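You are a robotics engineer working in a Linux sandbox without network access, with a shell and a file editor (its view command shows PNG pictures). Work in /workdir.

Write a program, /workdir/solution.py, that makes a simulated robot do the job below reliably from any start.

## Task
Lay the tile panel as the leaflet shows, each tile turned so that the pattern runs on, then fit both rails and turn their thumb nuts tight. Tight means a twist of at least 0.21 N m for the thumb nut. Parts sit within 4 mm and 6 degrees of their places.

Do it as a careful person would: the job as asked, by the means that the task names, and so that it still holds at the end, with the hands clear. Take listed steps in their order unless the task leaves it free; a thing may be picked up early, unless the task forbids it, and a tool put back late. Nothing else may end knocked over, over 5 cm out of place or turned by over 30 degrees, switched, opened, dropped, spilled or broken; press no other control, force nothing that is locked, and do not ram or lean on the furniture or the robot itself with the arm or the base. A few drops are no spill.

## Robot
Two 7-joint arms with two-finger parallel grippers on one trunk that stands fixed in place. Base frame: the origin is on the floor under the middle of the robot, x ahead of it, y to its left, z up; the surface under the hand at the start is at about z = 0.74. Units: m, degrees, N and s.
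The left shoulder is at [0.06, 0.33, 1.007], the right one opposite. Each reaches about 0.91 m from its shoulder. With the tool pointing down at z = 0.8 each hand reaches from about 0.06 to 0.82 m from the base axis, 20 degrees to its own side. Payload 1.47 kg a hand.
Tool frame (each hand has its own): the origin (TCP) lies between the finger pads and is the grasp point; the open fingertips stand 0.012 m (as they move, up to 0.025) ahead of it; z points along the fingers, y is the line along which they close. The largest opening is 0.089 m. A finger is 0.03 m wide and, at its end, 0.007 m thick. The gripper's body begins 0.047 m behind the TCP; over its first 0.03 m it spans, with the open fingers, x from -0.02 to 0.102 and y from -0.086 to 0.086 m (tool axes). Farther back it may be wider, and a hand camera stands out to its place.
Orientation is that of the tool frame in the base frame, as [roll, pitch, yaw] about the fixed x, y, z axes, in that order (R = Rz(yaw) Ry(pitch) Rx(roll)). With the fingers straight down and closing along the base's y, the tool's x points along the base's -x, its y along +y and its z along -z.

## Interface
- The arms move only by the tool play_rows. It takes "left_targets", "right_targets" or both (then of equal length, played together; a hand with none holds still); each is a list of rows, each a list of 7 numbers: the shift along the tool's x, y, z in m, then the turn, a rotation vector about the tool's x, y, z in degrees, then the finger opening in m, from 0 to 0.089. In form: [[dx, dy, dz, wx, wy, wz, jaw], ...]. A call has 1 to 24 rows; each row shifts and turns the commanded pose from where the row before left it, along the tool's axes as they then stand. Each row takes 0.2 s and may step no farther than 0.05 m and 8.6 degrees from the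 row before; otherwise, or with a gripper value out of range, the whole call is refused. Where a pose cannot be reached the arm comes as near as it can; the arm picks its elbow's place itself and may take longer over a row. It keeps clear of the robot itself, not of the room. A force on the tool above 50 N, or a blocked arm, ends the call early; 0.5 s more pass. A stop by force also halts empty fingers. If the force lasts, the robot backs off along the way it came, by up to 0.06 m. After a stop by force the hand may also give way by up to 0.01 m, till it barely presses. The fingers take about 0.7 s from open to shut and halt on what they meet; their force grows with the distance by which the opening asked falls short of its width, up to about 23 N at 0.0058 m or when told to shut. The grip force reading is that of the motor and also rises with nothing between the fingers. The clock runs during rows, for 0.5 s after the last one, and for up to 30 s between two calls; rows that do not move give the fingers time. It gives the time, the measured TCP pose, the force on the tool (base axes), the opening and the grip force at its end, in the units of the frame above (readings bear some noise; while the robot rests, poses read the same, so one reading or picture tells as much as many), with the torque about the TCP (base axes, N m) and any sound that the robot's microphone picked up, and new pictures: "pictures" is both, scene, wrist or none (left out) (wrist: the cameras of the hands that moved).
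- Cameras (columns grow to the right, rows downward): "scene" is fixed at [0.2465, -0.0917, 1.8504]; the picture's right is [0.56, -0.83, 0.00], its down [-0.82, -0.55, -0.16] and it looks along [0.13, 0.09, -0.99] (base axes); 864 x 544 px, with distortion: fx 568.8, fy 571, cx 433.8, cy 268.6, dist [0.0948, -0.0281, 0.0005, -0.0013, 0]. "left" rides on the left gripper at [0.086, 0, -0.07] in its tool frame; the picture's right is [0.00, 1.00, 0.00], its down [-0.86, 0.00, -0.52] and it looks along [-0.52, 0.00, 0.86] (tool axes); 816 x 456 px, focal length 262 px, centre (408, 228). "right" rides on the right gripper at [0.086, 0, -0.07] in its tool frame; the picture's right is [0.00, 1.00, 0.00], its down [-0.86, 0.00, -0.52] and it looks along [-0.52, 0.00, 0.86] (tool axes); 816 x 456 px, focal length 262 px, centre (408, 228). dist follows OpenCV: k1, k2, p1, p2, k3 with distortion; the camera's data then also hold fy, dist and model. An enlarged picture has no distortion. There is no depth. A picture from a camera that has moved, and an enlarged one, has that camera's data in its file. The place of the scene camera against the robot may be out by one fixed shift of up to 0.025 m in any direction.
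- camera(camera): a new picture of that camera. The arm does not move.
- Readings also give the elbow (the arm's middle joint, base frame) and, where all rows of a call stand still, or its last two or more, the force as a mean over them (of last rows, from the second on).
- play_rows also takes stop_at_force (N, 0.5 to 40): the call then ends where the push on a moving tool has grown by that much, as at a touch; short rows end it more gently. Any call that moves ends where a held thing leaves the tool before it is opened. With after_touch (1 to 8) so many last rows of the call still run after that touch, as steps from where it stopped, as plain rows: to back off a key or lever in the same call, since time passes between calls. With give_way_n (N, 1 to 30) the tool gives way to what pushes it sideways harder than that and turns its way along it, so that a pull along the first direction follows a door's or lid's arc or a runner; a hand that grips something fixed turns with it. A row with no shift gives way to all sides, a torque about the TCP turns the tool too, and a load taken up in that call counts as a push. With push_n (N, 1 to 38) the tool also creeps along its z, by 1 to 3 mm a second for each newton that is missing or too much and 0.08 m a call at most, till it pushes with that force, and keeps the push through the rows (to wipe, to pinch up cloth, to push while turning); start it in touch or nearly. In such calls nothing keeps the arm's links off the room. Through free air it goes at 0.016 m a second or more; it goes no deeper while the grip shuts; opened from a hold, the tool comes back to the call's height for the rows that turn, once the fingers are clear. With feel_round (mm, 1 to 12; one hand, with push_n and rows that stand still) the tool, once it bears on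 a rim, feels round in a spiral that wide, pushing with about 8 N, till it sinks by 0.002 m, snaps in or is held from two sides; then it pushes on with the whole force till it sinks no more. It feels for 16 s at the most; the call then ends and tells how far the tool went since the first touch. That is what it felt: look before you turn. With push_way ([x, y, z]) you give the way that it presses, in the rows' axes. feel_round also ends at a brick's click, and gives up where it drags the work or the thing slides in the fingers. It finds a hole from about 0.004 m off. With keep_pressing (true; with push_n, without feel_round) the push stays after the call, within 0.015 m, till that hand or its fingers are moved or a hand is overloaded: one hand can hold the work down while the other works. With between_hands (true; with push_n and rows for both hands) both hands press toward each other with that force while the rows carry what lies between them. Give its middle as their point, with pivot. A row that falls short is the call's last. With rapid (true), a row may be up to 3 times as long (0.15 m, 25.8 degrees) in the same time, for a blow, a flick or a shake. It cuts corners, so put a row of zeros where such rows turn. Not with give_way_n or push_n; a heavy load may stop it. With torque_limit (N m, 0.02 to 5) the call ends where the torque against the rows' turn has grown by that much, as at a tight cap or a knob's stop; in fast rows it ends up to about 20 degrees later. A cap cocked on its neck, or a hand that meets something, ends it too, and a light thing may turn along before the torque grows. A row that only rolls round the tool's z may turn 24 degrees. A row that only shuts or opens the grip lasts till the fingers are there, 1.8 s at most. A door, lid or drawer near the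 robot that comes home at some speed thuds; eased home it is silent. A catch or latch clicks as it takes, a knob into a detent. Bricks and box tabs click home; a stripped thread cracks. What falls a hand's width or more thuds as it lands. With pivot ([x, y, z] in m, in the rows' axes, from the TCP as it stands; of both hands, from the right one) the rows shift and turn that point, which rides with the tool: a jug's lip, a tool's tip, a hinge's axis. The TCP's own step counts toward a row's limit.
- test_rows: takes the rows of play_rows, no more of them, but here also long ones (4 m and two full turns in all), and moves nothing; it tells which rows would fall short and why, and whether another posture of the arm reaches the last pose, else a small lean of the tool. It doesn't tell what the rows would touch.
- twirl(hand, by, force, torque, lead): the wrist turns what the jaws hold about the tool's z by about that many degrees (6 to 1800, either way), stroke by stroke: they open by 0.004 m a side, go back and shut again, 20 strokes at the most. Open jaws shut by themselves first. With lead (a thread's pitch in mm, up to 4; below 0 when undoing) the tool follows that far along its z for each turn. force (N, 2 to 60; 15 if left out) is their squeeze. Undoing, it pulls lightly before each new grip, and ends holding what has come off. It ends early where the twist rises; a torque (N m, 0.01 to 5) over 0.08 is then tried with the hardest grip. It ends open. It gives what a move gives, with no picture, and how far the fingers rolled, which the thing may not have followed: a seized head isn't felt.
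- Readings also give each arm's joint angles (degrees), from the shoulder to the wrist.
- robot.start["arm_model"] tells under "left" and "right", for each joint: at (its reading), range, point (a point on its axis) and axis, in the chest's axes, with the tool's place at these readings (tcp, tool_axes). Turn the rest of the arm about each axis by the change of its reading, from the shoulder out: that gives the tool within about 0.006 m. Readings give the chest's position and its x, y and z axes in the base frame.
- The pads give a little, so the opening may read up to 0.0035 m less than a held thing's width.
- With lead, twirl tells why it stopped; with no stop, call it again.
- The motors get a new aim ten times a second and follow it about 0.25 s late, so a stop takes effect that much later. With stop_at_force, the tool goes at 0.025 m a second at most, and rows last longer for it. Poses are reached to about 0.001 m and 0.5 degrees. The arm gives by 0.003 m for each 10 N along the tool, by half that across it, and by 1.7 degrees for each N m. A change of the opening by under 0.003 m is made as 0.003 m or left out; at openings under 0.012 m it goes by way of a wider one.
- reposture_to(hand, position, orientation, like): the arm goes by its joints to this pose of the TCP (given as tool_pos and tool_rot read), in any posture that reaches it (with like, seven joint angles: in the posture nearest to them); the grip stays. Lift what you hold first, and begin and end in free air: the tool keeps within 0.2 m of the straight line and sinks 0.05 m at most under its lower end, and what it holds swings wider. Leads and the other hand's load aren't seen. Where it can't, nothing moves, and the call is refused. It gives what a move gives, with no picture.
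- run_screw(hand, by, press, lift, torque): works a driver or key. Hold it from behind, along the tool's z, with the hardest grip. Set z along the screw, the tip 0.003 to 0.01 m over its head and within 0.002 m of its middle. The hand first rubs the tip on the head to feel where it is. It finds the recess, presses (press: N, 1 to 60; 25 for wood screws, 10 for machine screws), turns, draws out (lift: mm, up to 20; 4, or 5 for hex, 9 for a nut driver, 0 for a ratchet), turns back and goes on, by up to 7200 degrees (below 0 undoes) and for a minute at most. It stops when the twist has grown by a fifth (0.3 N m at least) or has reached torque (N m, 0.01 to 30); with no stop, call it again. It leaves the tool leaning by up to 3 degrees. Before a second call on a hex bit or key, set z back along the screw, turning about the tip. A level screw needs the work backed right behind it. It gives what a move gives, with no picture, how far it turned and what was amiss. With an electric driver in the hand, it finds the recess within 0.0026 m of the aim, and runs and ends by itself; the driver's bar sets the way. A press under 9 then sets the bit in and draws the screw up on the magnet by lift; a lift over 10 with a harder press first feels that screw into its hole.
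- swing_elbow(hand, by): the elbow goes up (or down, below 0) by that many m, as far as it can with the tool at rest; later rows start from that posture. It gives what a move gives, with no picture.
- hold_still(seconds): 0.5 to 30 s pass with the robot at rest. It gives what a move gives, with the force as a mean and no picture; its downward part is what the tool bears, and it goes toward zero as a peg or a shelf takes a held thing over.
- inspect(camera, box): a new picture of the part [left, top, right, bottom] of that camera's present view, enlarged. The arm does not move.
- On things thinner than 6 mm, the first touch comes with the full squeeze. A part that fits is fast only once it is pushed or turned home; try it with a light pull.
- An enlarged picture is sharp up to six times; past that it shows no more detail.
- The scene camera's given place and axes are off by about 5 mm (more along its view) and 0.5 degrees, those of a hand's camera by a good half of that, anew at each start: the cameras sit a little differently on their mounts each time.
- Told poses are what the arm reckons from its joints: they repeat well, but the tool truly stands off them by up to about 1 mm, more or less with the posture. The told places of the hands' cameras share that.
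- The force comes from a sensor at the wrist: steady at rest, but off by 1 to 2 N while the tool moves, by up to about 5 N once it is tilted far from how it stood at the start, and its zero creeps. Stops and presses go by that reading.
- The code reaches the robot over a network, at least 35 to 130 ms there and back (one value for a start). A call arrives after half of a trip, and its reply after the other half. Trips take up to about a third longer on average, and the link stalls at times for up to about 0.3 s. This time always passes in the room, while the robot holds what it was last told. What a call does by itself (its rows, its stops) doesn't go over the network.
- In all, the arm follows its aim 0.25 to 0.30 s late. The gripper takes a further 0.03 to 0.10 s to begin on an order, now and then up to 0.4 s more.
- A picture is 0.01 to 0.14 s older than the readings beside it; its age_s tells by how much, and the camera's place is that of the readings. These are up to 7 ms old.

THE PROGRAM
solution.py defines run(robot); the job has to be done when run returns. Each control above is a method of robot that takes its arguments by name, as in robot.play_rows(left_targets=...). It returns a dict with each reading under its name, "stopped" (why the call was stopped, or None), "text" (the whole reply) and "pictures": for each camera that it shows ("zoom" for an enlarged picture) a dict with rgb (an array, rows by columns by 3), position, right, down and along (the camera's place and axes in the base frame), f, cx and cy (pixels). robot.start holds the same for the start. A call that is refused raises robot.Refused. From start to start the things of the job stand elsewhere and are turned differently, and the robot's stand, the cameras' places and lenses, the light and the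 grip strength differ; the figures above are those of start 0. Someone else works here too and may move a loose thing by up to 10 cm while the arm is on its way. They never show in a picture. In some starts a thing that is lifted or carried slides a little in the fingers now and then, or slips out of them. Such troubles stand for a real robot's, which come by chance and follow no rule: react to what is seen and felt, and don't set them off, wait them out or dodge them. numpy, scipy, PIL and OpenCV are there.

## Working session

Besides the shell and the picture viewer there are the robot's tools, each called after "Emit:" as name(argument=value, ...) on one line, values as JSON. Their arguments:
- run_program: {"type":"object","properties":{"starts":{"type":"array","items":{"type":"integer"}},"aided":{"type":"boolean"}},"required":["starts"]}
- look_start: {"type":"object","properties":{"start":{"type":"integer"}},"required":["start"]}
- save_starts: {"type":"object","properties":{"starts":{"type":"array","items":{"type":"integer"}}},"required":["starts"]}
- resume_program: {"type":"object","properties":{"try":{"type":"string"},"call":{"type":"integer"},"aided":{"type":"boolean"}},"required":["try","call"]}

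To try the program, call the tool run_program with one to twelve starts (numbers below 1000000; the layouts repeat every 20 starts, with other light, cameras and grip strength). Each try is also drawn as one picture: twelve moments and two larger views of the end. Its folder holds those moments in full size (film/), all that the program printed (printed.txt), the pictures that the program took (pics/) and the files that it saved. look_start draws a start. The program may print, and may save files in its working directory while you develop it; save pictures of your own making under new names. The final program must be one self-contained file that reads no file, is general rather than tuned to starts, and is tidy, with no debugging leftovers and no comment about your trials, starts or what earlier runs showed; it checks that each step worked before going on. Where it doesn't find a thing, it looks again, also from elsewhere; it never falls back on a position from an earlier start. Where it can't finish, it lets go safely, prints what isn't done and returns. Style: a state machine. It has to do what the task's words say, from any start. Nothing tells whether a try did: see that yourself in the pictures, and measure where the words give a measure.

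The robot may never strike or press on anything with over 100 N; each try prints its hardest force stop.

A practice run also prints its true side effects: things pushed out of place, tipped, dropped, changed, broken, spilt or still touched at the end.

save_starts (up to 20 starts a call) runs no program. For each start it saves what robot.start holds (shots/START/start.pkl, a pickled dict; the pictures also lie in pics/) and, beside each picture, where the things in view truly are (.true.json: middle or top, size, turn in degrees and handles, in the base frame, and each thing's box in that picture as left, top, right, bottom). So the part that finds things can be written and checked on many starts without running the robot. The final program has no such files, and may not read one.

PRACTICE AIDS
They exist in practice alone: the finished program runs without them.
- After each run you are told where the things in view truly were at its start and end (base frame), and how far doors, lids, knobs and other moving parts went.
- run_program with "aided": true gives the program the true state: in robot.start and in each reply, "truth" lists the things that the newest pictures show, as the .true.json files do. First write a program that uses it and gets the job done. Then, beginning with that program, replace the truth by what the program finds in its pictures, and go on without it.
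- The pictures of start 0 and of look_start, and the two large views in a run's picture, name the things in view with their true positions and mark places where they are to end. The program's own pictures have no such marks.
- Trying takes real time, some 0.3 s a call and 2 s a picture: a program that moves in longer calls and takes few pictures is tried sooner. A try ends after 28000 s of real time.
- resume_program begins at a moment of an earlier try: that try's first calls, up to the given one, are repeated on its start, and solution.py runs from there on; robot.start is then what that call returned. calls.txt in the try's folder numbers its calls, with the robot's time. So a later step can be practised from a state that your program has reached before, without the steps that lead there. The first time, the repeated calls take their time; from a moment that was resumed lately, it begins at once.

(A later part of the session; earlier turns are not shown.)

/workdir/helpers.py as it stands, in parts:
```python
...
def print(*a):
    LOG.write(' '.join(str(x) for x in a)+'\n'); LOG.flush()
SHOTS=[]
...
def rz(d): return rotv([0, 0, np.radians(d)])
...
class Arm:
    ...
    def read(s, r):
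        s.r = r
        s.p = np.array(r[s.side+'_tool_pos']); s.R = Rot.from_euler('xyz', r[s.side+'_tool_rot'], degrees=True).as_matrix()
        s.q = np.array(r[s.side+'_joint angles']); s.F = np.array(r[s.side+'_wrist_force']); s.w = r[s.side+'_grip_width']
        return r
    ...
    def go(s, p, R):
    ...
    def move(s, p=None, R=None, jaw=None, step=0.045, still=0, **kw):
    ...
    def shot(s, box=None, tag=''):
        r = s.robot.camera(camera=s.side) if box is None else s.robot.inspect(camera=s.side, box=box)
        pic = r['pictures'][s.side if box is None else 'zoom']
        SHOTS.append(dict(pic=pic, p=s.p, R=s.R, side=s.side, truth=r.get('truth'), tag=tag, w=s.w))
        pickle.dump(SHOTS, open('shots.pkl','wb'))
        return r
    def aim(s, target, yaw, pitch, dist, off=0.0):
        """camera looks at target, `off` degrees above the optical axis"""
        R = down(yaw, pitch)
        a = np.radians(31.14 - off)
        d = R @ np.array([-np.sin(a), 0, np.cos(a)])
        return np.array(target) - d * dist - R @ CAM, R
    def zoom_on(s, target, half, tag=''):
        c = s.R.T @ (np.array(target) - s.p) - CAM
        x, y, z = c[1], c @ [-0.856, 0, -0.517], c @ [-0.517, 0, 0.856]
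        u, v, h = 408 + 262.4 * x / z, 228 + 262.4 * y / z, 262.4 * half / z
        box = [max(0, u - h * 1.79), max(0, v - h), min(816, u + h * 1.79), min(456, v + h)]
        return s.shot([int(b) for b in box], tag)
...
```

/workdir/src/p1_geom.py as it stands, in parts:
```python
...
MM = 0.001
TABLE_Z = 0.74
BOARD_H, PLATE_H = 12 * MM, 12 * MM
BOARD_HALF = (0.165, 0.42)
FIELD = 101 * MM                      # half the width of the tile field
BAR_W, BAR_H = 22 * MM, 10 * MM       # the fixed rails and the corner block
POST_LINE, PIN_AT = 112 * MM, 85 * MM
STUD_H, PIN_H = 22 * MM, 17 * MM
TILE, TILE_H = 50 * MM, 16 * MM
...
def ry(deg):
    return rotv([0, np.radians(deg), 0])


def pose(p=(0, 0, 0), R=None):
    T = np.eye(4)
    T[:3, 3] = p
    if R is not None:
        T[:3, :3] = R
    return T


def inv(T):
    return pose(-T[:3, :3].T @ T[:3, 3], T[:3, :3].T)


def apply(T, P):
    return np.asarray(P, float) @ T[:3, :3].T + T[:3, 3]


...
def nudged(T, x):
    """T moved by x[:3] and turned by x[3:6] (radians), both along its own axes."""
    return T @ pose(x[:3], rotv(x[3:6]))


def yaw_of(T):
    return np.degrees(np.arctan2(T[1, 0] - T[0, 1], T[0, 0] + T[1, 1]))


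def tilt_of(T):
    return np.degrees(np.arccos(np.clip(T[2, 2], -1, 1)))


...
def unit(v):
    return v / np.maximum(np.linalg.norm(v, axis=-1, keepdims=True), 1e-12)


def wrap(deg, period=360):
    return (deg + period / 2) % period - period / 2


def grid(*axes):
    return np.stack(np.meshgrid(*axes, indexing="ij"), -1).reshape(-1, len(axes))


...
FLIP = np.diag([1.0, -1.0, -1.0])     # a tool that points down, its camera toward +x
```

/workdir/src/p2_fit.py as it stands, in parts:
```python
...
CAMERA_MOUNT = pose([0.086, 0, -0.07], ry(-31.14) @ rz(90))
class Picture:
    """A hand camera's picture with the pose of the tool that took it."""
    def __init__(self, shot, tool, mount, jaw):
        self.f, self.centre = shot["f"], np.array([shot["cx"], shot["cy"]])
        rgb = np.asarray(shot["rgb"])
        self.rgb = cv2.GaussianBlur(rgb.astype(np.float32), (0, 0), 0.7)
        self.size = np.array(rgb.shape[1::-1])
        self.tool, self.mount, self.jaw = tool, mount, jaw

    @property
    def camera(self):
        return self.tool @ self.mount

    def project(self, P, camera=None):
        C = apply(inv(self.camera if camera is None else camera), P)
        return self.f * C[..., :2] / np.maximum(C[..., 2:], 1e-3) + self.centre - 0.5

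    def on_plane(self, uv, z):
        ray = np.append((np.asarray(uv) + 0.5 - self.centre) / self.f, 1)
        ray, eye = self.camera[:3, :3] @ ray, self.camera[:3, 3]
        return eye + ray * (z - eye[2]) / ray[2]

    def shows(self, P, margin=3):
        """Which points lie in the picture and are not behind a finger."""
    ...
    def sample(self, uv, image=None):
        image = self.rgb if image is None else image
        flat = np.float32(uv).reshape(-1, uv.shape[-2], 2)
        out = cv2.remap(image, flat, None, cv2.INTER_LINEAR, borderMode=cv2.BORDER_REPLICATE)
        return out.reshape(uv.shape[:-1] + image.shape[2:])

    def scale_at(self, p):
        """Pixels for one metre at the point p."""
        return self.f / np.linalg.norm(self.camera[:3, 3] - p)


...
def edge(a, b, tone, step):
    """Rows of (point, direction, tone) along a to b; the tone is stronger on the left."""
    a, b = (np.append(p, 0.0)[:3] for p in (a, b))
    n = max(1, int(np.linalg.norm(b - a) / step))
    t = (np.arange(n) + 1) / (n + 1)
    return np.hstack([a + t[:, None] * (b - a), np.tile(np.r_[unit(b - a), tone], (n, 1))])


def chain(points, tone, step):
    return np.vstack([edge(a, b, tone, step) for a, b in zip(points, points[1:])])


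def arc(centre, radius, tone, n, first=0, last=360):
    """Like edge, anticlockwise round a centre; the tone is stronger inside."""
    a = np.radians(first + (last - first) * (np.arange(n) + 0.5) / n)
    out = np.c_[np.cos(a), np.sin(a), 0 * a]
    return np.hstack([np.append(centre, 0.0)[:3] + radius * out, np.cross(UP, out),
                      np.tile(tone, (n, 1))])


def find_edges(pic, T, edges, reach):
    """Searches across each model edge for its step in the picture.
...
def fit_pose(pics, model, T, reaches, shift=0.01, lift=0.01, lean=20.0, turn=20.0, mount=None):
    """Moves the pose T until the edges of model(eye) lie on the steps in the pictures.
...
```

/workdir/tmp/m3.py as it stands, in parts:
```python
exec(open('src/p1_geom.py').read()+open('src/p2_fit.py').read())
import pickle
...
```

View /workdir/tmp/a.png

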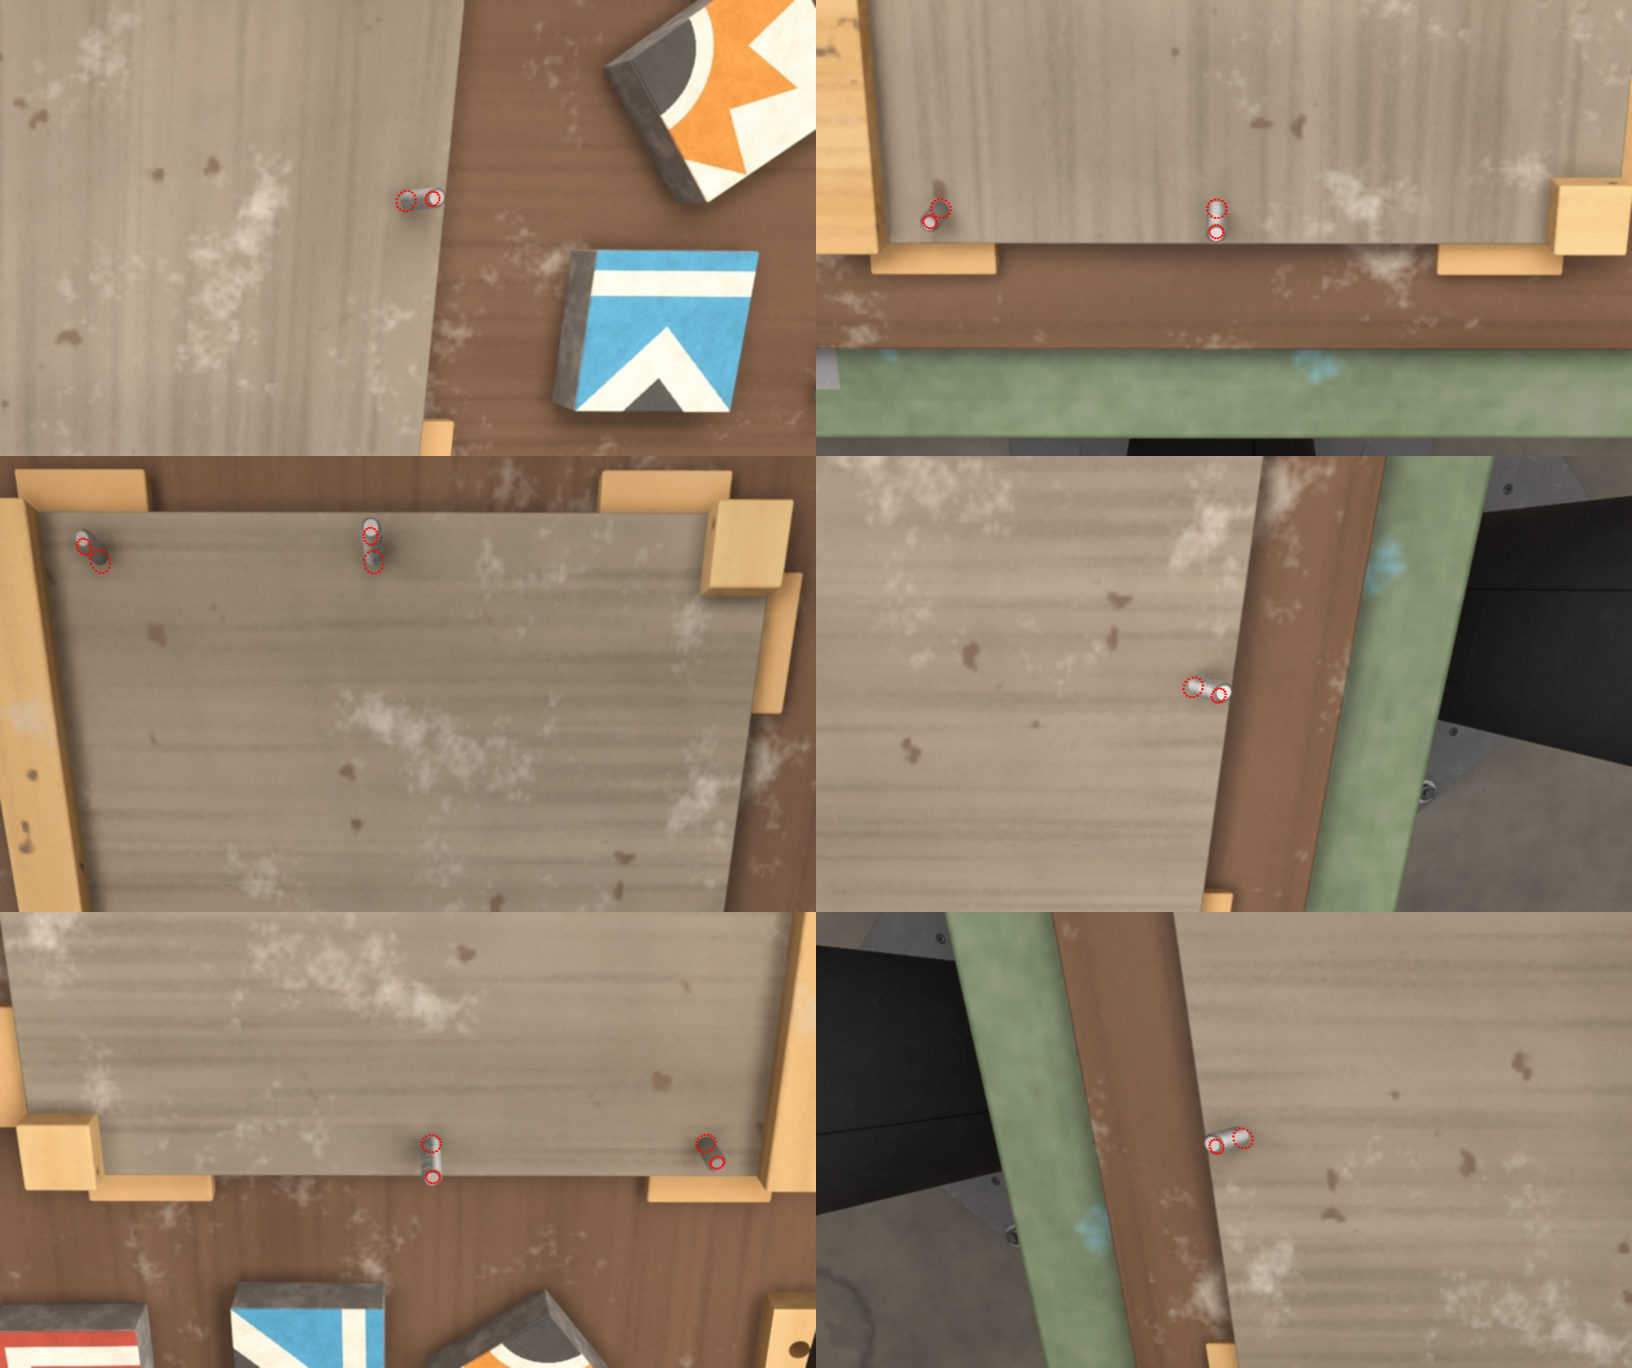

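```bash
cd /workdir; cat > src/p3_tile.py <<'EOF'


# ---------------------------------------------------------------- tiles
# A tile's +x side (blue) or +x+y corner (red, orange) belongs toward the panel's rim.

STRIPE = (11.35 * MM, 19.1 * MM)
DOT_AT, DOT_R = -8.65 * MM, 9.65 * MM
WEDGES = ((1.95 * MM, 24.95 * MM), (-14.2 * MM, 9.9 * MM))     # apex x, half of the base
SUN_R, HALO_R, VALLEY_R, RAY_R = 18.8 * MM, 23.9 * MM, 34.2 * MM, 51.2 * MM
PAINT = {"red": (185, 72, 58), "blue": (92, 168, 208), "orange": (228, 142, 52),
         "white": (240, 230, 208), "dark": (80, 78, 76)}


def star():
    a = np.radians(np.arange(0, 91, 15))
    r = np.where(np.arange(7) % 2, RAY_R, VALLEY_R)
    return np.c_[r * np.cos(a), r * np.sin(a)] - TILE / 2


def tile_edges(colour):
    def tone(inner, outer):
        return unit(np.subtract(PAINT[inner], PAINT[outer]).astype(float))

    h, step = TILE / 2, 2.2 * MM
    white, paint = tone("white", colour), tone(colour, "white")
    if colour == "red":
        parts = [chain([(s, -h), (s, s), (-h, s)], t, step)
                 for s, t in zip(STRIPE, (paint, white))]
        parts.append(arc((DOT_AT, DOT_AT), DOT_R, white, 32))
    elif colour == "blue":
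        parts = [edge((s, -h), (s, h), t, step) for s, t in zip(STRIPE, (paint, white))]
        parts += [chain([(-h, -base), (apex, 0), (-h, base)], t, step)
                  for (apex, base), t in zip(WEDGES, (white, tone("dark", "white")))]
    else:
        parts = [chain(star(), paint, step), arc((-h, -h), HALO_R, white, 16, 4, 86),
                 arc((-h, -h), SUN_R, tone("dark", "white"), 14, 4, 86)]
    edges = np.vstack(parts)
    return edges[np.abs(edges[:, :2]).max(1) < h - 1.5 * MM]


def tile_face(colour, n=14):
    """An n x n grid of points on a tile's top face and the colours round them."""
    fine = 8 * n
    x, y = grid(*[(np.arange(fine) + 0.5 - fine / 2) * (TILE - 3 * MM) / fine] * 2).T
    face = np.tile(np.float32(PAINT[colour]), (len(x), 1))
    if colour == "red":
        rim = np.maximum(x, y)
        face[(rim > STRIPE[0]) & (rim < STRIPE[1])] = PAINT["white"]
        face[np.hypot(x - DOT_AT, y - DOT_AT) < DOT_R] = PAINT["white"]
    elif colour == "blue":
        face[(x > STRIPE[0]) & (x < STRIPE[1])] = PAINT["white"]
        for (apex, base), paint in zip(WEDGES, ("white", "dark")):
            face[np.abs(y) < (apex - x) * base / (apex + TILE / 2)] = PAINT[paint]
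    else:
        r = np.hypot(x + TILE / 2, y + TILE / 2)
        a = np.degrees(np.arctan2(y + TILE / 2, x + TILE / 2))
        rim = 1 / np.interp(a, np.arange(0, 91, 15), 1 / np.hypot(*(star() + TILE / 2).T))
        face[(r > rim) | (r < HALO_R)] = PAINT["white"]
        face[r < SUN_R] = PAINT["dark"]
    points = np.c_[x, y, 0 * x].reshape(n, 8, n, 8, 3).mean((1, 3)).reshape(-1, 3)
    return points, face.reshape(n, 8, n, 8, 3).mean((1, 3)).reshape(-1, 3)


TILE_EDGES = {c: tile_edges(c) for c in COLOURS}
TILE_FACES = {c: tile_face(c) for c in COLOURS}


def likeness(pic, colour, poses):
    """Correlation between the picture and the tile's pattern, for a stack of poses."""
    points, face = TILE_FACES[colour]
    sigma = round(max(0.5, 1.1 * MM * pic.scale_at(poses[0, :3, 3])) * 2) / 2
    P = points @ poses[:, :3, :3].transpose(0, 2, 1) + poses[:, None, :3, 3]
    seen = pic.sample(pic.project(P), pic.blurred(sigma))
    seen = (seen - seen.mean(1, keepdims=True)).reshape(len(poses), -1)
    return unit(seen) @ unit((face - face.mean(0)).ravel())


def variants(T, shifts, turns):
    """T under every one of the shifts and rotation vectors (degrees), along its own axes."""
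    out = np.tile(np.eye(4), (len(shifts), len(turns), 1, 1))
    out[:, :, :3, 3] = np.asarray(shifts)[:, None]
    out[:, :, :3, :3] = Rotation.from_rotvec(turns, degrees=True).as_matrix()
    return T @ out.reshape(-1, 4, 4)


def climb(score, T, shift, turn, rounds, free=(1, 1, 0, 1, 1, 1)):
    """Pattern search for the pose near T that scores best."""
    steps = np.vstack([np.zeros(6), np.diag(free), -np.diag(free)]).astype(float)
    for _ in range(rounds):
        for _ in range(12):
            tries = np.array([nudged(T, s * np.repeat([shift, np.radians(turn)], 3))
                              for s in steps])
            scores = score(tries)
            T = tries[np.argmax(scores)]
            if np.argmax(scores) == 0:
                break
        shift, turn = shift / 2, turn / 2
    return T, scores.max()


def fit_tile(pic, colour, T, rough=True, **slack):
    """Refines a tile's pose; gives None where the picture doesn't bear it out."""
    if rough:
        T, match = climb(lambda Ts: likeness(pic, colour, Ts), T, 2 * MM, 6, 2, (1,) * 6)
        if match < 0.7:
            return None
    T, agree, _ = fit_pose([pic], lambda eye: TILE_EDGES[colour], T,
                           [2.5 * MM, 1.5 * MM, MM, 0.7 * MM], **slack)
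    if agree < 0.75 or likeness(pic, colour, T[None])[0] < 0.85:
        return None
    return T


def paint_masks(pic):
    r, g, b = np.moveaxis(pic.rgb + 4, -1, 0)
    return {"red": (r > 1.75 * g) & (b > 0.62 * g) & (r > 50),
            "blue": (b > 1.3 * r) & (g > 1.15 * r) & (b > 50),
            "orange": (r > 1.3 * g) & (b < 0.56 * g) & (r > 70)}


def blobs(pic, mask, z, least, most, close=0.0):
    """Patches of a mask whose area on the plane z is in range: (middle, pixels) each."""
    mask = mask.astype(np.uint8)
    if close:
        k = 1 + 2 * int(close * pic.f / max(pic.camera[2, 3] - z, 0.05) / 2)
        mask = cv2.morphologyEx(mask, cv2.MORPH_CLOSE, np.ones((k, k), np.uint8))
    n, labels, stats, middles = cv2.connectedComponentsWithStats(mask)
    for i in range(1, n):
        if stats[i, 4] < 12:
            continue
        p, a, b = (pic.on_plane(middles[i] + d, z) for d in ((0, 0), (1, 0), (0, 1)))
        area = stats[i, 4] * abs(np.cross(a - p, b - p)[2])
        if least < area < most and np.linalg.norm(p[:2] - pic.camera[:2, 3]) < 0.5:
            yield p, np.argwhere(labels == i)[:, ::-1]


def find_tiles(pic, z, colours=COLOURS):
    """All tiles whose top face the picture shows, as (colour, pose); z is their usual height."""
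    found = []
    masks = paint_masks(pic)
    shifts = grid(*[np.arange(-12, 13, 4) * MM] * 2, [0])
    turns = grid([0], [0], np.arange(-180, 180, 12))
    for colour in colours:
        for p, _ in blobs(pic, masks[colour], z, 3e-4, 0.012):
            if any(np.linalg.norm(p[:2] - T[:2, 3]) < 0.024 for _, T in found):
                continue
            tries = variants(pose(p), shifts, turns)
            scores = likeness(pic, colour, tries)
            for k in np.argsort(-scores)[:3]:
                T = fit_tile(pic, colour, tries[k], lift=0.02) if scores[k] > 0.45 else None
                if T is not None and abs(T[2, 3] - z) < 0.045 and tilt_of(T) < 50:
                    if all(np.linalg.norm(T[:3, 3] - U[:3, 3]) > 0.014 for _, U in found):
                        found.append((colour, T))
                    break
    return found
EOF
python3 - <<'EOF'
s=open('src/p2_fit.py').read()
s=s.replace('''        self.tool, self.mount, self.jaw = tool, mount, jaw
''','''        self.tool, self.mount, self.jaw = tool, mount, jaw
        self.blurs = {}

    def blurred(self, sigma):
        if sigma not in self.blurs:
            self.blurs[sigma] = cv2.GaussianBlur(self.rgb, (0, 0), sigma)
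        return self.blurs[sigma]
''')
open('src/p2_fit.py','w').write(s)
EOF
cat > tmp/lib.py <<'EOF'
import glob, pickle, time, sys, json
for _f in sorted(glob.glob('/workdir/src/p[1-6]*.py')): exec(compile(open(_f).read(),_f,'exec'))
np.set_printoptions(precision=2, suppress=True, linewidth=170)
def load(run):
    S=pickle.load(open(glob.glob('/workdir/runs/%s*/shots.pkl'%run)[0],'rb'))
    return S,[Picture(s['pic'],pose(s['p'],s['R']),CAMERA_MOUNT.copy(),s['w']) for s in S]
def draw(pic,items,im=None):
    im=np.clip(pic.rgb,0,255).astype(np.uint8).copy() if im is None else im
    for T,E,col in items:
        for u in pic.project(apply(T,E[:,:3])): 
            if np.abs(u).max()<5000: cv2.circle(im,(int(u[0]*8),int(u[1]*8)),5,col,-1,cv2.LINE_AA,3)
    return im
def mosaic(ims,name='tmp/a.png',c=2,scale=1):
    ims=list(ims)
    while len(ims)%c: ims.append(ims[0]*0)
    m=np.vstack([np.hstack(ims[i:i+c]) for i in range(0,len(ims),c)])[...,::-1]
    cv2.imwrite(name,cv2.resize(m,None,fx=scale,fy=scale,interpolation=cv2.INTER_AREA))
EOF
cat > tmp/t1.py <<'EOF'
exec(open('tmp/lib.py').read())
S,pics=load('005')
for s,p in zip(S,pics):
    t=time.time(); F=find_tiles(p,0.768); out=[]
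    for c,T in F:
        ctr=apply(T,[0,0,-0.008]); tr=min(s['truth'],key=lambda x:np.linalg.norm(x['centre'][:2]-ctr[:2]))
        out.append([*((ctr-tr['centre'])*1e3),wrap(yaw_of(T)-tr['yaw'],90),tilt_of(T)-tr['tilt'],likeness(p,c,T[None])[0]]); assert c in tr['name']
    out=np.array(out); print(len(F),round(time.time()-t,1),out.mean(0),out.std(0),out[:,-1].min())
EOF
python3 tmp/t1.py
```

```text
8 0.4 [-1.29  2.67  8.32  0.03 -0.09  0.98] [1.48 3.08 4.71 0.88 4.15 0.01] 0.9624073505401611
8 0.3 [-1.16  2.6   6.86 -0.04 -0.05  0.99] [1.43 3.18 4.29 0.66 3.11 0.01] 0.9787271022796631
14 0.4 [-0.62 -1.21  7.1  -0.09  2.29  0.97] [1.21 4.21 5.19 0.61 2.82 0.02] 0.9110072255134583
11 0.3 [-0.66 -0.36  5.87 -0.13  1.75  0.99] [0.77 3.09 3.64 0.32 1.1  0.01] 0.9497314691543579
8 0.3 [ 0.87  1.4   6.2  -0.38  2.83  0.98] [0.7  1.55 3.34 0.78 2.05 0.01] 0.9726914763450623
8 0.2 [ 0.83  1.15  6.04 -0.29  2.12  0.99] [1.03 1.18 3.21 0.42 1.47 0.  ] 0.984550952911377
15 0.5 [0.95 2.5  6.   0.2  1.53 0.98] [0.63 2.14 3.24 0.45 1.94 0.01] 0.9675843119621277
11 0.4 [0.85 2.75 5.53 0.12 1.4  0.98] [0.58 1.73 2.63 0.41 0.83 0.02] 0.922012984752655
```

```bash
cd /workdir; cat > tmp/t2.py <<'EOF'
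exec(open('tmp/lib.py').read())
from scipy.optimize import least_squares as lsq
S,pics=load('007'); S,pics=S[4:],pics[4:]
truth=[t for t in json.load(open('shots/0/pics/000_scene.true.json'))['things'] if t['tilt']==0]
obs=[]; T0={}
for pi,p in enumerate(pics):
    for c,T in find_tiles(p,0.768):
        i=int(np.argmin([np.linalg.norm(t['centre'][:2]-T[:2,3]) for t in truth]))
        if np.linalg.norm(truth[i]['centre'][:2]-T[:2,3])>0.02: continue
        T0.setdefault(i,[*truth[i]['centre'][:2],yaw_of(T)])
        obs.append((pi,i,c,find_edges(p,T,TILE_EDGES[c],0.001)))
ids=sorted(T0); print(len(obs),len(ids))
def res(x,ff,fs):
    seat=nudged(CAMERA_MOUNT,x[:6]); out=[]
    for pi,i,c,(P,n,uv,w) in obs:
        k=ids.index(i); t=np.array(T0[i])+x[9+3*k:12+3*k]; p=pics[pi]
        q=p.project(apply(pose([t[0],t[1],0.768],rz(t[2])),P*(1+fs*x[7])),p.tool@seat); q=(q+.5-p.centre)*(1+ff*x[6])+p.centre-.5
        out.append(w*(np.sum(n*(q-uv),1)+x[8])/p.scale_at(np.r_[t[:2],.768])*1e3)
    return np.concatenate(out+[x[6:8]*1e-3])
for ff,fs in ((0,0),(0,1),(1,1)):
    r=lsq(res,np.zeros(9+3*len(ids)),args=(ff,fs),loss='soft_l1',f_scale=0.5,x_scale='jac'); x=r.x
    print('seat',nudged(CAMERA_MOUNT,x[:6])[:3,3]*1e3,np.degrees(x[3:6]),'f,s %',x[6:8]*100,'bias',x[8].round(2),'rms',np.sqrt(np.mean(r.fun**2)).round(3))
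    d=x[9:].reshape(-1,3)[:,:2]*1e3; print(d.mean(0),d.std(0))
    if fs and not ff: pickle.dump(nudged(CAMERA_MOUNT,x[:6]),open('tmp/seat0.pkl','wb'))
EOF
python3 tmp/t2.py
```

```text
41 11
seat [ 83.31   1.77 -66.85] [ 0.27  0.21 -0.41] f,s % [-0. -0.] bias -0.06 rms 0.207
[0.31 0.26] [1.87 0.9 ]
seat [ 83.17   1.77 -66.25] [ 0.26  0.21 -0.41] f,s % [-0.   -0.31] bias -0.08 rms 0.207
[0.38 0.21] [1.89 0.6 ]
seat [ 82.96   1.76 -66.21] [ 0.28  0.21 -0.41] f,s % [-0.12 -0.24] bias -0.08 rms 0.206
[0.36 0.23] [1.88 0.69]
```

```bash
cd /workdir; cat > tmp/t3.py <<'EOF'
exec(open('tmp/lib.py').read())
S,pics=load('007'); S,pics=S[4:],pics[4:]
seat=pickle.load(open('tmp/seat0.pkl','rb'))
for p in pics: p.mount=seat
WOOD=unit(np.array([1,0.7,0.1])); PL=unit(np.array([0.4,0.6,0.6]))
O=0.125;F=0.102;H=0.01
L={'far':((O,-.07,H),(O,.07,H),WOOD),'left':((.07,O,H),(-.07,O,H),WOOD),'near':((-O,.07,0),(-O,.01,0),PL),'right':((.01,-O,0),(.07,-O,0),PL),
 'far_in':((F,.09,H),(F,-.09,H),WOOD),'left_in':((-.09,F,H),(.09,F,H),WOOD),
 'bl_far':((-F,-.12,H),(-F,-.106,H),WOOD),'bl_left':((-.106,-F,H),(-.12,-F,H),WOOD),'farend':((.106,-O,H),(.12,-O,H),WOOD),'leftend':((-O,.12,H),(-O,.106,H),WOOD)}
E=np.vstack([edge(*L[k],0.004) for k in ('far','left','near','right')])
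T=pose([0.529,0,0.764],rz(0.5))
for p in pics[::3]:
    Ti,q,_=fit_pose([p],lambda e:E,T,[0.004,0.002,0.001,0.001],lean=0.01,lift=1e-5); eye=apply(inv(Ti),p.camera[:3,3])
    out=[]
    for k,(a,b,t) in L.items():
        e=edge(a,b,t,0.002); P,n,uv,w=find_edges(p,Ti,e,0.003)
        if len(P)<3: continue
        W=np.array([apply(inv(Ti),p.on_plane(u,Ti[2,3]+a[2])) for u in uv]); ax=0 if a[0]==b[0] else 1
        left=np.cross(UP,e[0,3:6]); hidden=left@(eye-e[0,:3])>0
        out.append('%s%s %.1f'%(k,'' if hidden else '*',np.median(W[:,ax])*1e3))
    print((Ti[:3,3]*1e3).round(1),round(yaw_of(Ti),2),'|',' '.join(out))
    # board edges
    out=[]
    for k,(a,b) in {'bfar':((.17,-.2),(.17,.1)),'bnear':((-.15,.0),(-.15,-.2))}.items():
        P,n,uv,w=find_edges(p,Ti,edge([*a,-.012],[*b,-.012],unit(np.array([1,-1,0])),0.005),0.02)
        if len(P)>3: out.append('%s %.1f'%(k,np.median([apply(inv(Ti),p.on_plane(u,0.752))[0] for u in uv])*1e3))
    i=pics.index(p)
    for z in pics[i+1:i+3]:
        for nm,(x,y,h) in {'Rstud':(0,-.113,.022),'Rpin':(.085,-.113,.013),'Nstud':(-.113,0,.022),'Npin':(-.113,.085,.013)}.items():
            if not z.shows(apply(Ti,[[x,y,h]]),15)[0]: continue
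            e=arc([0,0,0],.002,unit(np.ones(3)),24)
            U,q,_=fit_pose([z],lambda eye:e,Ti@pose([x,y,h]),[.0015,.001,.0006,.0004],lift=1e-6,lean=.01,turn=.01)
            if q>0.85: out.append('%s %s'%(nm,((inv(Ti)@U)[:2,3]*1e3).round(1)))
    print('     ',' '.join(out))
S,pics=load('005')
for i in (4,6):
    p=pics[i]; p.mount=seat
    for uv in ([(406,26),(406,268)] if i==4 else [(36,25),(692,27),(103,268),(642,268)]): print(p.on_plane(uv,0.752)*1e3)
EOF
python3 tmp/t3.py
```

```text
[527.2  -0.8 764. ] 0.51 | far 125.0 left 125.0 near -121.9 right -122.0 far_in* 103.2 left_in* 103.2 bl_far* -100.1 bl_left* -100.0 farend -122.2 leftend -121.8
      bnear -163.1 Rstud [   1.3 -111.3] Npin [-111.2   86.6]
[527.2  -1.2 764. ] 0.43 | far 125.0 left 124.9 near -121.7 right -122.7 far_in* 103.3 left_in* 103.2 bl_far* -99.8 bl_left* -100.1 farend -125.7 leftend -121.8
      bfar 166.0 bnear -162.9 Nstud [-111.2    1.5]
[527.5  -1.1 764. ] 0.42 | far 125.0 left 125.0 near -121.8 right -121.9 far_in* 103.2 left_in* 103.2 bl_far* -100.0 bl_left* -99.6 farend -122.1 leftend -122.3
      bfar 166.1 bnear -162.8 Rstud [   1.2 -111.2] Nstud [-111.3    1.6]
[527.1  -1.2 764. ] 0.39 | far 125.0 left 125.0 near -122.5 right -121.6 far_in* 103.1 left_in* 103.2 bl_far* -99.7 bl_left* -100.0 farend -121.7 leftend -122.6
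      bfar 165.9 bnear -152.2 Rstud [   1.5 -111. ] Nstud [-111.1    1.5]
[530.7  -1.3 764. ] 0.44 | left 125.0 near -125.0 right -121.8 far_in 99.9 left_in* 103.2 bl_far* -103.0 bl_left* -99.8 farend -122.4 leftend -125.0
      bnear -165.6
[527.2  -0.9 764. ] 0.48 | far 125.0 left 125.0 near -121.9 right -122.8 far_in* 103.3 left_in* 103.0 bl_far* -99.9 bl_left* -100.2 leftend -121.8
      bfar 166.1 bnear -162.8 Rstud [   1.3 -111.2] Nstud [-111.3    1.5]
[ 692.97 -419.56  752.  ]
[ 365.13 -421.55  752.  ]
[689.14 419.22 752.  ]
[ 695.88 -414.43  752.  ]
[361.65 417.45 752.  ]
[ 368.05 -419.86  752.  ]
```

```bash
cd /workdir; python3 - <<'EOF'
s=open('src/p1_geom.py').read()
s=s.replace("FIELD = 101 * MM  ","FIELD = 101.5 * MM").replace("POST_LINE, PIN_AT = 112 * MM","POST_LINE, PIN_AT = 112.7 * MM").replace("22 * MM, 17 * MM","22 * MM, 13 * MM")
s=s.replace('''BAR_W, BAR_H = 22 * MM, 10 * MM       # the fixed rails and the corner block
''','''BAR_W, BAR_H = 22 * MM, 10 * MM       # the fixed rails and the corner block
PLATE = FIELD + BAR_W
''')
s+='''

def hand_axes(heading, lean=0.0):
    """A downward tool with its camera toward heading; lean raises the camera's side."""
    return rz(heading) @ ry(-lean) @ FLIP
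'''
open('src/p1_geom.py','w').write(s)
s=open('src/p3_tile.py').read()
a=s.index("def likeness"); b=s.index("def fit_tile")
gen=s[a:b]; s=s[:a]+s[b:]
a=s.index("def blobs"); b=s.index("def find_tiles")
bl=s[a:b]; s=s[:a]+s[b:]
gen=gen[gen.index("def variants"):]
gen='''def likeness(pic, look, poses):
    """Correlation of the picture with a look (points, colours, blur), for a stack of poses."""
    points, colours, blur = look
    image = pic.blurred(round(max(0.5, blur * pic.scale_at(poses[:, :3, 3].mean(0))) * 2) / 2)
    wanted, out = unit((colours - colours.mean(0)).ravel()), []
    for part in np.array_split(poses, 1 + len(poses) // 2000):
        P = points @ part[:, :3, :3].transpose(0, 2, 1) + part[:, None, :3, 3]
        seen = pic.sample(pic.project(P), image)
        out.append(unit((seen - seen.mean(1, keepdims=True)).reshape(len(part), -1)) @ wanted)
    return np.concatenate(out)


'''+gen+bl.rstrip()+'\n'
open('src/p2_fit.py','a').write('\n\n'+gen)
s=s.replace("likeness(pic, colour,","likeness(pic, TILE_LOOKS[colour],").replace("TILE_FACES = {c: tile_face(c)","TILE_LOOKS = {c: tile_look(c)").replace("def tile_face","def tile_look")
s=s.replace("    return points, face.reshape(n, 8, n, 8, 3).mean((1, 3)).reshape(-1, 3)","    return points, face.reshape(n, 8, n, 8, 3).mean((1, 3)).reshape(-1, 3), 1.1 * MM")
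s=s.replace('''"white": (240, 230, 208), "dark": (80, 78, 76)}''','''"white": (240, 230, 208), "dark": (80, 78, 76), "wood": (240, 196, 122),
         "plate": (168, 153, 128), "board": (132, 96, 72)}''')
s=s.replace('''        T, match = climb(lambda Ts: likeness(pic, TILE_LOOKS[colour], Ts), T, 2 * MM, 6, 2, (1,) * 6)''','''        T, match = climb(lambda Ts: likeness(pic, TILE_LOOKS[colour], Ts), T, 2 * MM, 6, 2,
                         (1,) * 6)''')
open('src/p3_tile.py','w').write(s)
EOF
cat > src/p4_frame.py <<'EOF'


# ---------------------------------------------------------------- the frame

WOOD_TONE, PLATE_TONE = unit(np.array([1, 0.7, 0.1])), unit(np.array([0.4, 0.6, 0.6]))


def frame_look():
    points = grid(*[np.array([-138, -112.5, -88, -55, -20, 20, 55, 88, 112.5, 138]) * MM] * 2, [0])
    far, near = points[:, :2].max(1), points[:, :2].min(1)
    colours = np.tile(np.float32(PAINT["plate"]), (len(points), 1))
    wood = (far > FIELD) | (far < -FIELD)
    colours[wood], points[wood, 2] = PAINT["wood"], BAR_H
    board = np.maximum(far, -near) > PLATE
    colours[board], points[board, 2] = PAINT["board"], 0
    keep = ~board | (np.abs(points[:, :2]).min(1) < 0.07)
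    return points[keep], colours[keep], 4 * MM


def frame_edges(eye):
    """The frame's outline and the top edges of its bars, without the parts beside cleats."""
    o, f, h, step = PLATE - 0.1 * MM, FIELD + 0.15 * MM, BAR_H, 4 * MM
    return np.vstack([
        edge((o, -0.07, h), (o, 0.07, h), WOOD_TONE, step),
        edge((0.07, o, h), (-0.07, o, h), WOOD_TONE, step),
        edge((f, 0.09, h), (f, -0.09, h), WOOD_TONE, 2 * step),
        edge((-0.09, f, h), (0.09, f, h), WOOD_TONE, 2 * step),
        edge((-o, 0.07, 0), (-o, -0.07, 0), PLATE_TONE, step),
        edge((-0.07, -o, 0), (0.07, -o, 0), PLATE_TONE, step)])


FRAME_LOOK = frame_look()


def find_frame(pic):
    z = TABLE_Z + BOARD_H + PLATE_H
    tries = variants(pose(), grid(np.arange(0.3, 0.7, 0.01), np.arange(-0.3, 0.3, 0.01), [z]),
                     grid([0], [0], np.arange(-40, 41, 8)))
    T = tries[np.argmax(likeness(pic, FRAME_LOOK, tries))]
    T, match = climb(lambda Ts: likeness(pic, FRAME_LOOK, Ts), T, 4 * MM, 3, 2, (1, 1, 0, 0, 0, 1))
    T, agree, _ = fit_pose([pic], frame_edges, T, np.array([8, 5, 3, 2, 1.5]) * MM,
                           lean=1.0)
    return pose(T[:3, 3], rz(yaw_of(T))) if match > 0.7 and agree > 0.6 else None
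EOF
cat > tmp/t4.py <<'EOF'
exec(open('tmp/lib.py').read())
S,pics=load('005')
for s,p in zip(S,pics):
    t=time.time(); T=find_frame(p); print(None if T is None else (T[:3,3]*1e3,yaw_of(T)),round(time.time()-t,1))
EOF
python3 tmp/t4.py
cat > tmp/survey_main.py <<'EOF'

def run(robot):
    arms={'left':Arm(robot,'left'),'right':Arm(robot,'right')}
    def look(A,t,h,lean,dist,off=15):
        ok=A.go(*A.aim(t,h+180,lean,dist,off)); A.move(still=1); return ok
    def pic(A): 
        s=SHOTS[-1]; return Picture(s['pic'],pose(s['p'],s['R']),CAMERA_MOUNT.copy(),s['w'])
    arms['left'].go([0.3,0.55,1.05], hand_axes(0)); arms['right'].go([0.3,-0.55,1.05], hand_axes(0))
    robot.camera(camera='scene')
    for side,sg in (('left',1),('right',-1)):
        A=arms[side]
        look(A,[0.48,0.05*sg+0.03,0.76],0,16,0.42); A.shot([130,0,686,310],'find')
        F=find_frame(pic(A)); print('frame',F)
        for h,dy in ((90,0.03),(-90,0.03),(0,0.1)):
            look(A,apply(F,[0,dy*sg,0]),h,12,0.3); A.shot([100,0,716,344],'calib')
        if side=='left':
            look(A,apply(F,[0.1,0.1,0]),90,16,0.42); A.shot(None,'leaflet')
        look(A,apply(F,[0,0.34*sg,0]),90*sg,16,0.42); A.shot([130,0,686,310],'survey')
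        p=pic(A); r,g,b=np.moveaxis(p.rgb+4,-1,0)
        tiles=find_tiles(p,0.768)
        m=(b<0.52*g)&(r>1.0*g)&(r<1.6*g)
        c=[q for q,_ in blobs(p,m,0.76,2.5e-4,1.3e-3,0.006) if all(np.linalg.norm(q[:2]-T[:2,3])>0.03 for _,T in tiles) and np.abs(apply(inv(F),q)[:2]).max()>0.15]
        print('nuts',c)
        for q in c[:2]:
            for h in (0,90*sg):
                look(A,q,h,0,0.17,-8); A.zoom_on(q,0.03,'nut')
        A.go([0.3,0.55*sg,1.05], hand_axes(0))
EOF
cat src/p1_geom.py src/p2_fit.py src/p3_tile.py src/p4_frame.py helpers.py tmp/survey_main.py > solution.py
```

```text
(array([525.24,   0.09, 764.57]), np.float64(-0.2972496030175564)) 0.2
(array([525.68,   1.04, 765.49]), np.float64(-0.26231672670601563)) 0.2
(array([527.09,  -0.47, 765.9 ]), np.float64(-0.27152683514278175)) 0.2
(array([527.21,  -0.86, 766.31]), np.float64(-0.22311633195656574)) 0.2
(array([529.03,   1.64, 767.85]), np.float64(-0.012475158014142675)) 0.2
(array([528.29,   3.81, 765.  ]), np.float64(-0.1813531896882621)) 0.2
(array([529.04,   2.87, 768.59]), np.float64(0.041588154485416806)) 0.2
(array([528.91,   2.91, 768.33]), np.float64(0.025160932843858414)) 0.2
```

Emit:
run_program(starts=[1])

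```text
start 1: the program ran to its end; ended at 86 s after 56 calls; force stops 0; side effects: none; picture: runs/008_start1/film.png
truly, at the start (base frame, m): little red tile middle [0.395, 0.439, 0.76], turned 130.0 degrees; little blue tile middle [0.379, 0.551, 0.748], turned -101.0 degrees; little blue tile middle [0.444, 0.309, 0.76], turned -98.0 degrees; little red tile middle [0.406, -0.095, 0.76], turned 1.0 degrees; little blue tile middle [0.384, -0.227, 0.76], turned 96.0 degrees; little orange tile middle [0.407, -0.334, 0.756], turned -75.0 degrees; little orange tile middle [0.742, 0.36, 0.748], turned -125.0 degrees; little blue tile middle [0.566, -0.341, 0.755], turned -19.0 degrees; little blue tile middle [0.57, 0.295, 0.76], turned -3.0 degrees; little orange tile middle [0.588, -0.213, 0.76], turned 102.0 degrees; little orange tile middle [0.582, -0.1, 0.76], turned 91.0 degrees; little blue tile middle [0.581, 0.395, 0.76], turned 30.0 degrees; little red tile middle [0.351, 0.338, 0.756], turned 176.0 degrees; little blue tile middle [0.481, 0.438, 0.76], turned 156.0 degrees; little blue tile middle [0.496, -0.107, 0.76], turned 52.0 degrees; little red tile middle [0.498, -0.251, 0.76], turned 90.0 degrees
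truly, at the end (base frame, m): little red tile middle [0.395, 0.439, 0.76], turned 130.0 degrees; little blue tile middle [0.379, 0.551, 0.748], turned -101.0 degrees; little blue tile middle [0.444, 0.309, 0.76], turned -98.0 degrees; little red tile middle [0.406, -0.095, 0.76], turned 1.0 degrees; little blue tile middle [0.384, -0.227, 0.76], turned 96.0 degrees; little orange tile middle [0.407, -0.334, 0.756], turned -75.0 degrees; little orange tile middle [0.742, 0.36, 0.748], turned -125.0 degrees; little blue tile middle [0.566, -0.341, 0.755], turned -19.0 degrees; little blue tile middle [0.57, 0.295, 0.76], turned -3.0 degrees; little orange tile middle [0.588, -0.213, 0.76], turned 102.0 degrees; little orange tile middle [0.582, -0.1, 0.76], turned 91.0 degrees; little blue tile middle [0.581, 0.395, 0.76], turned 30.0 degrees; little red tile middle [0.351, 0.338, 0.756], turned 176.0 degrees; little blue tile middle [0.481, 0.438, 0.76], turned 156.0 degrees; little blue tile middle [0.496, -0.107, 0.76], turned 52.0 degrees; little red tile middle [0.498, -0.251, 0.76], turned 90.0 degrees
```

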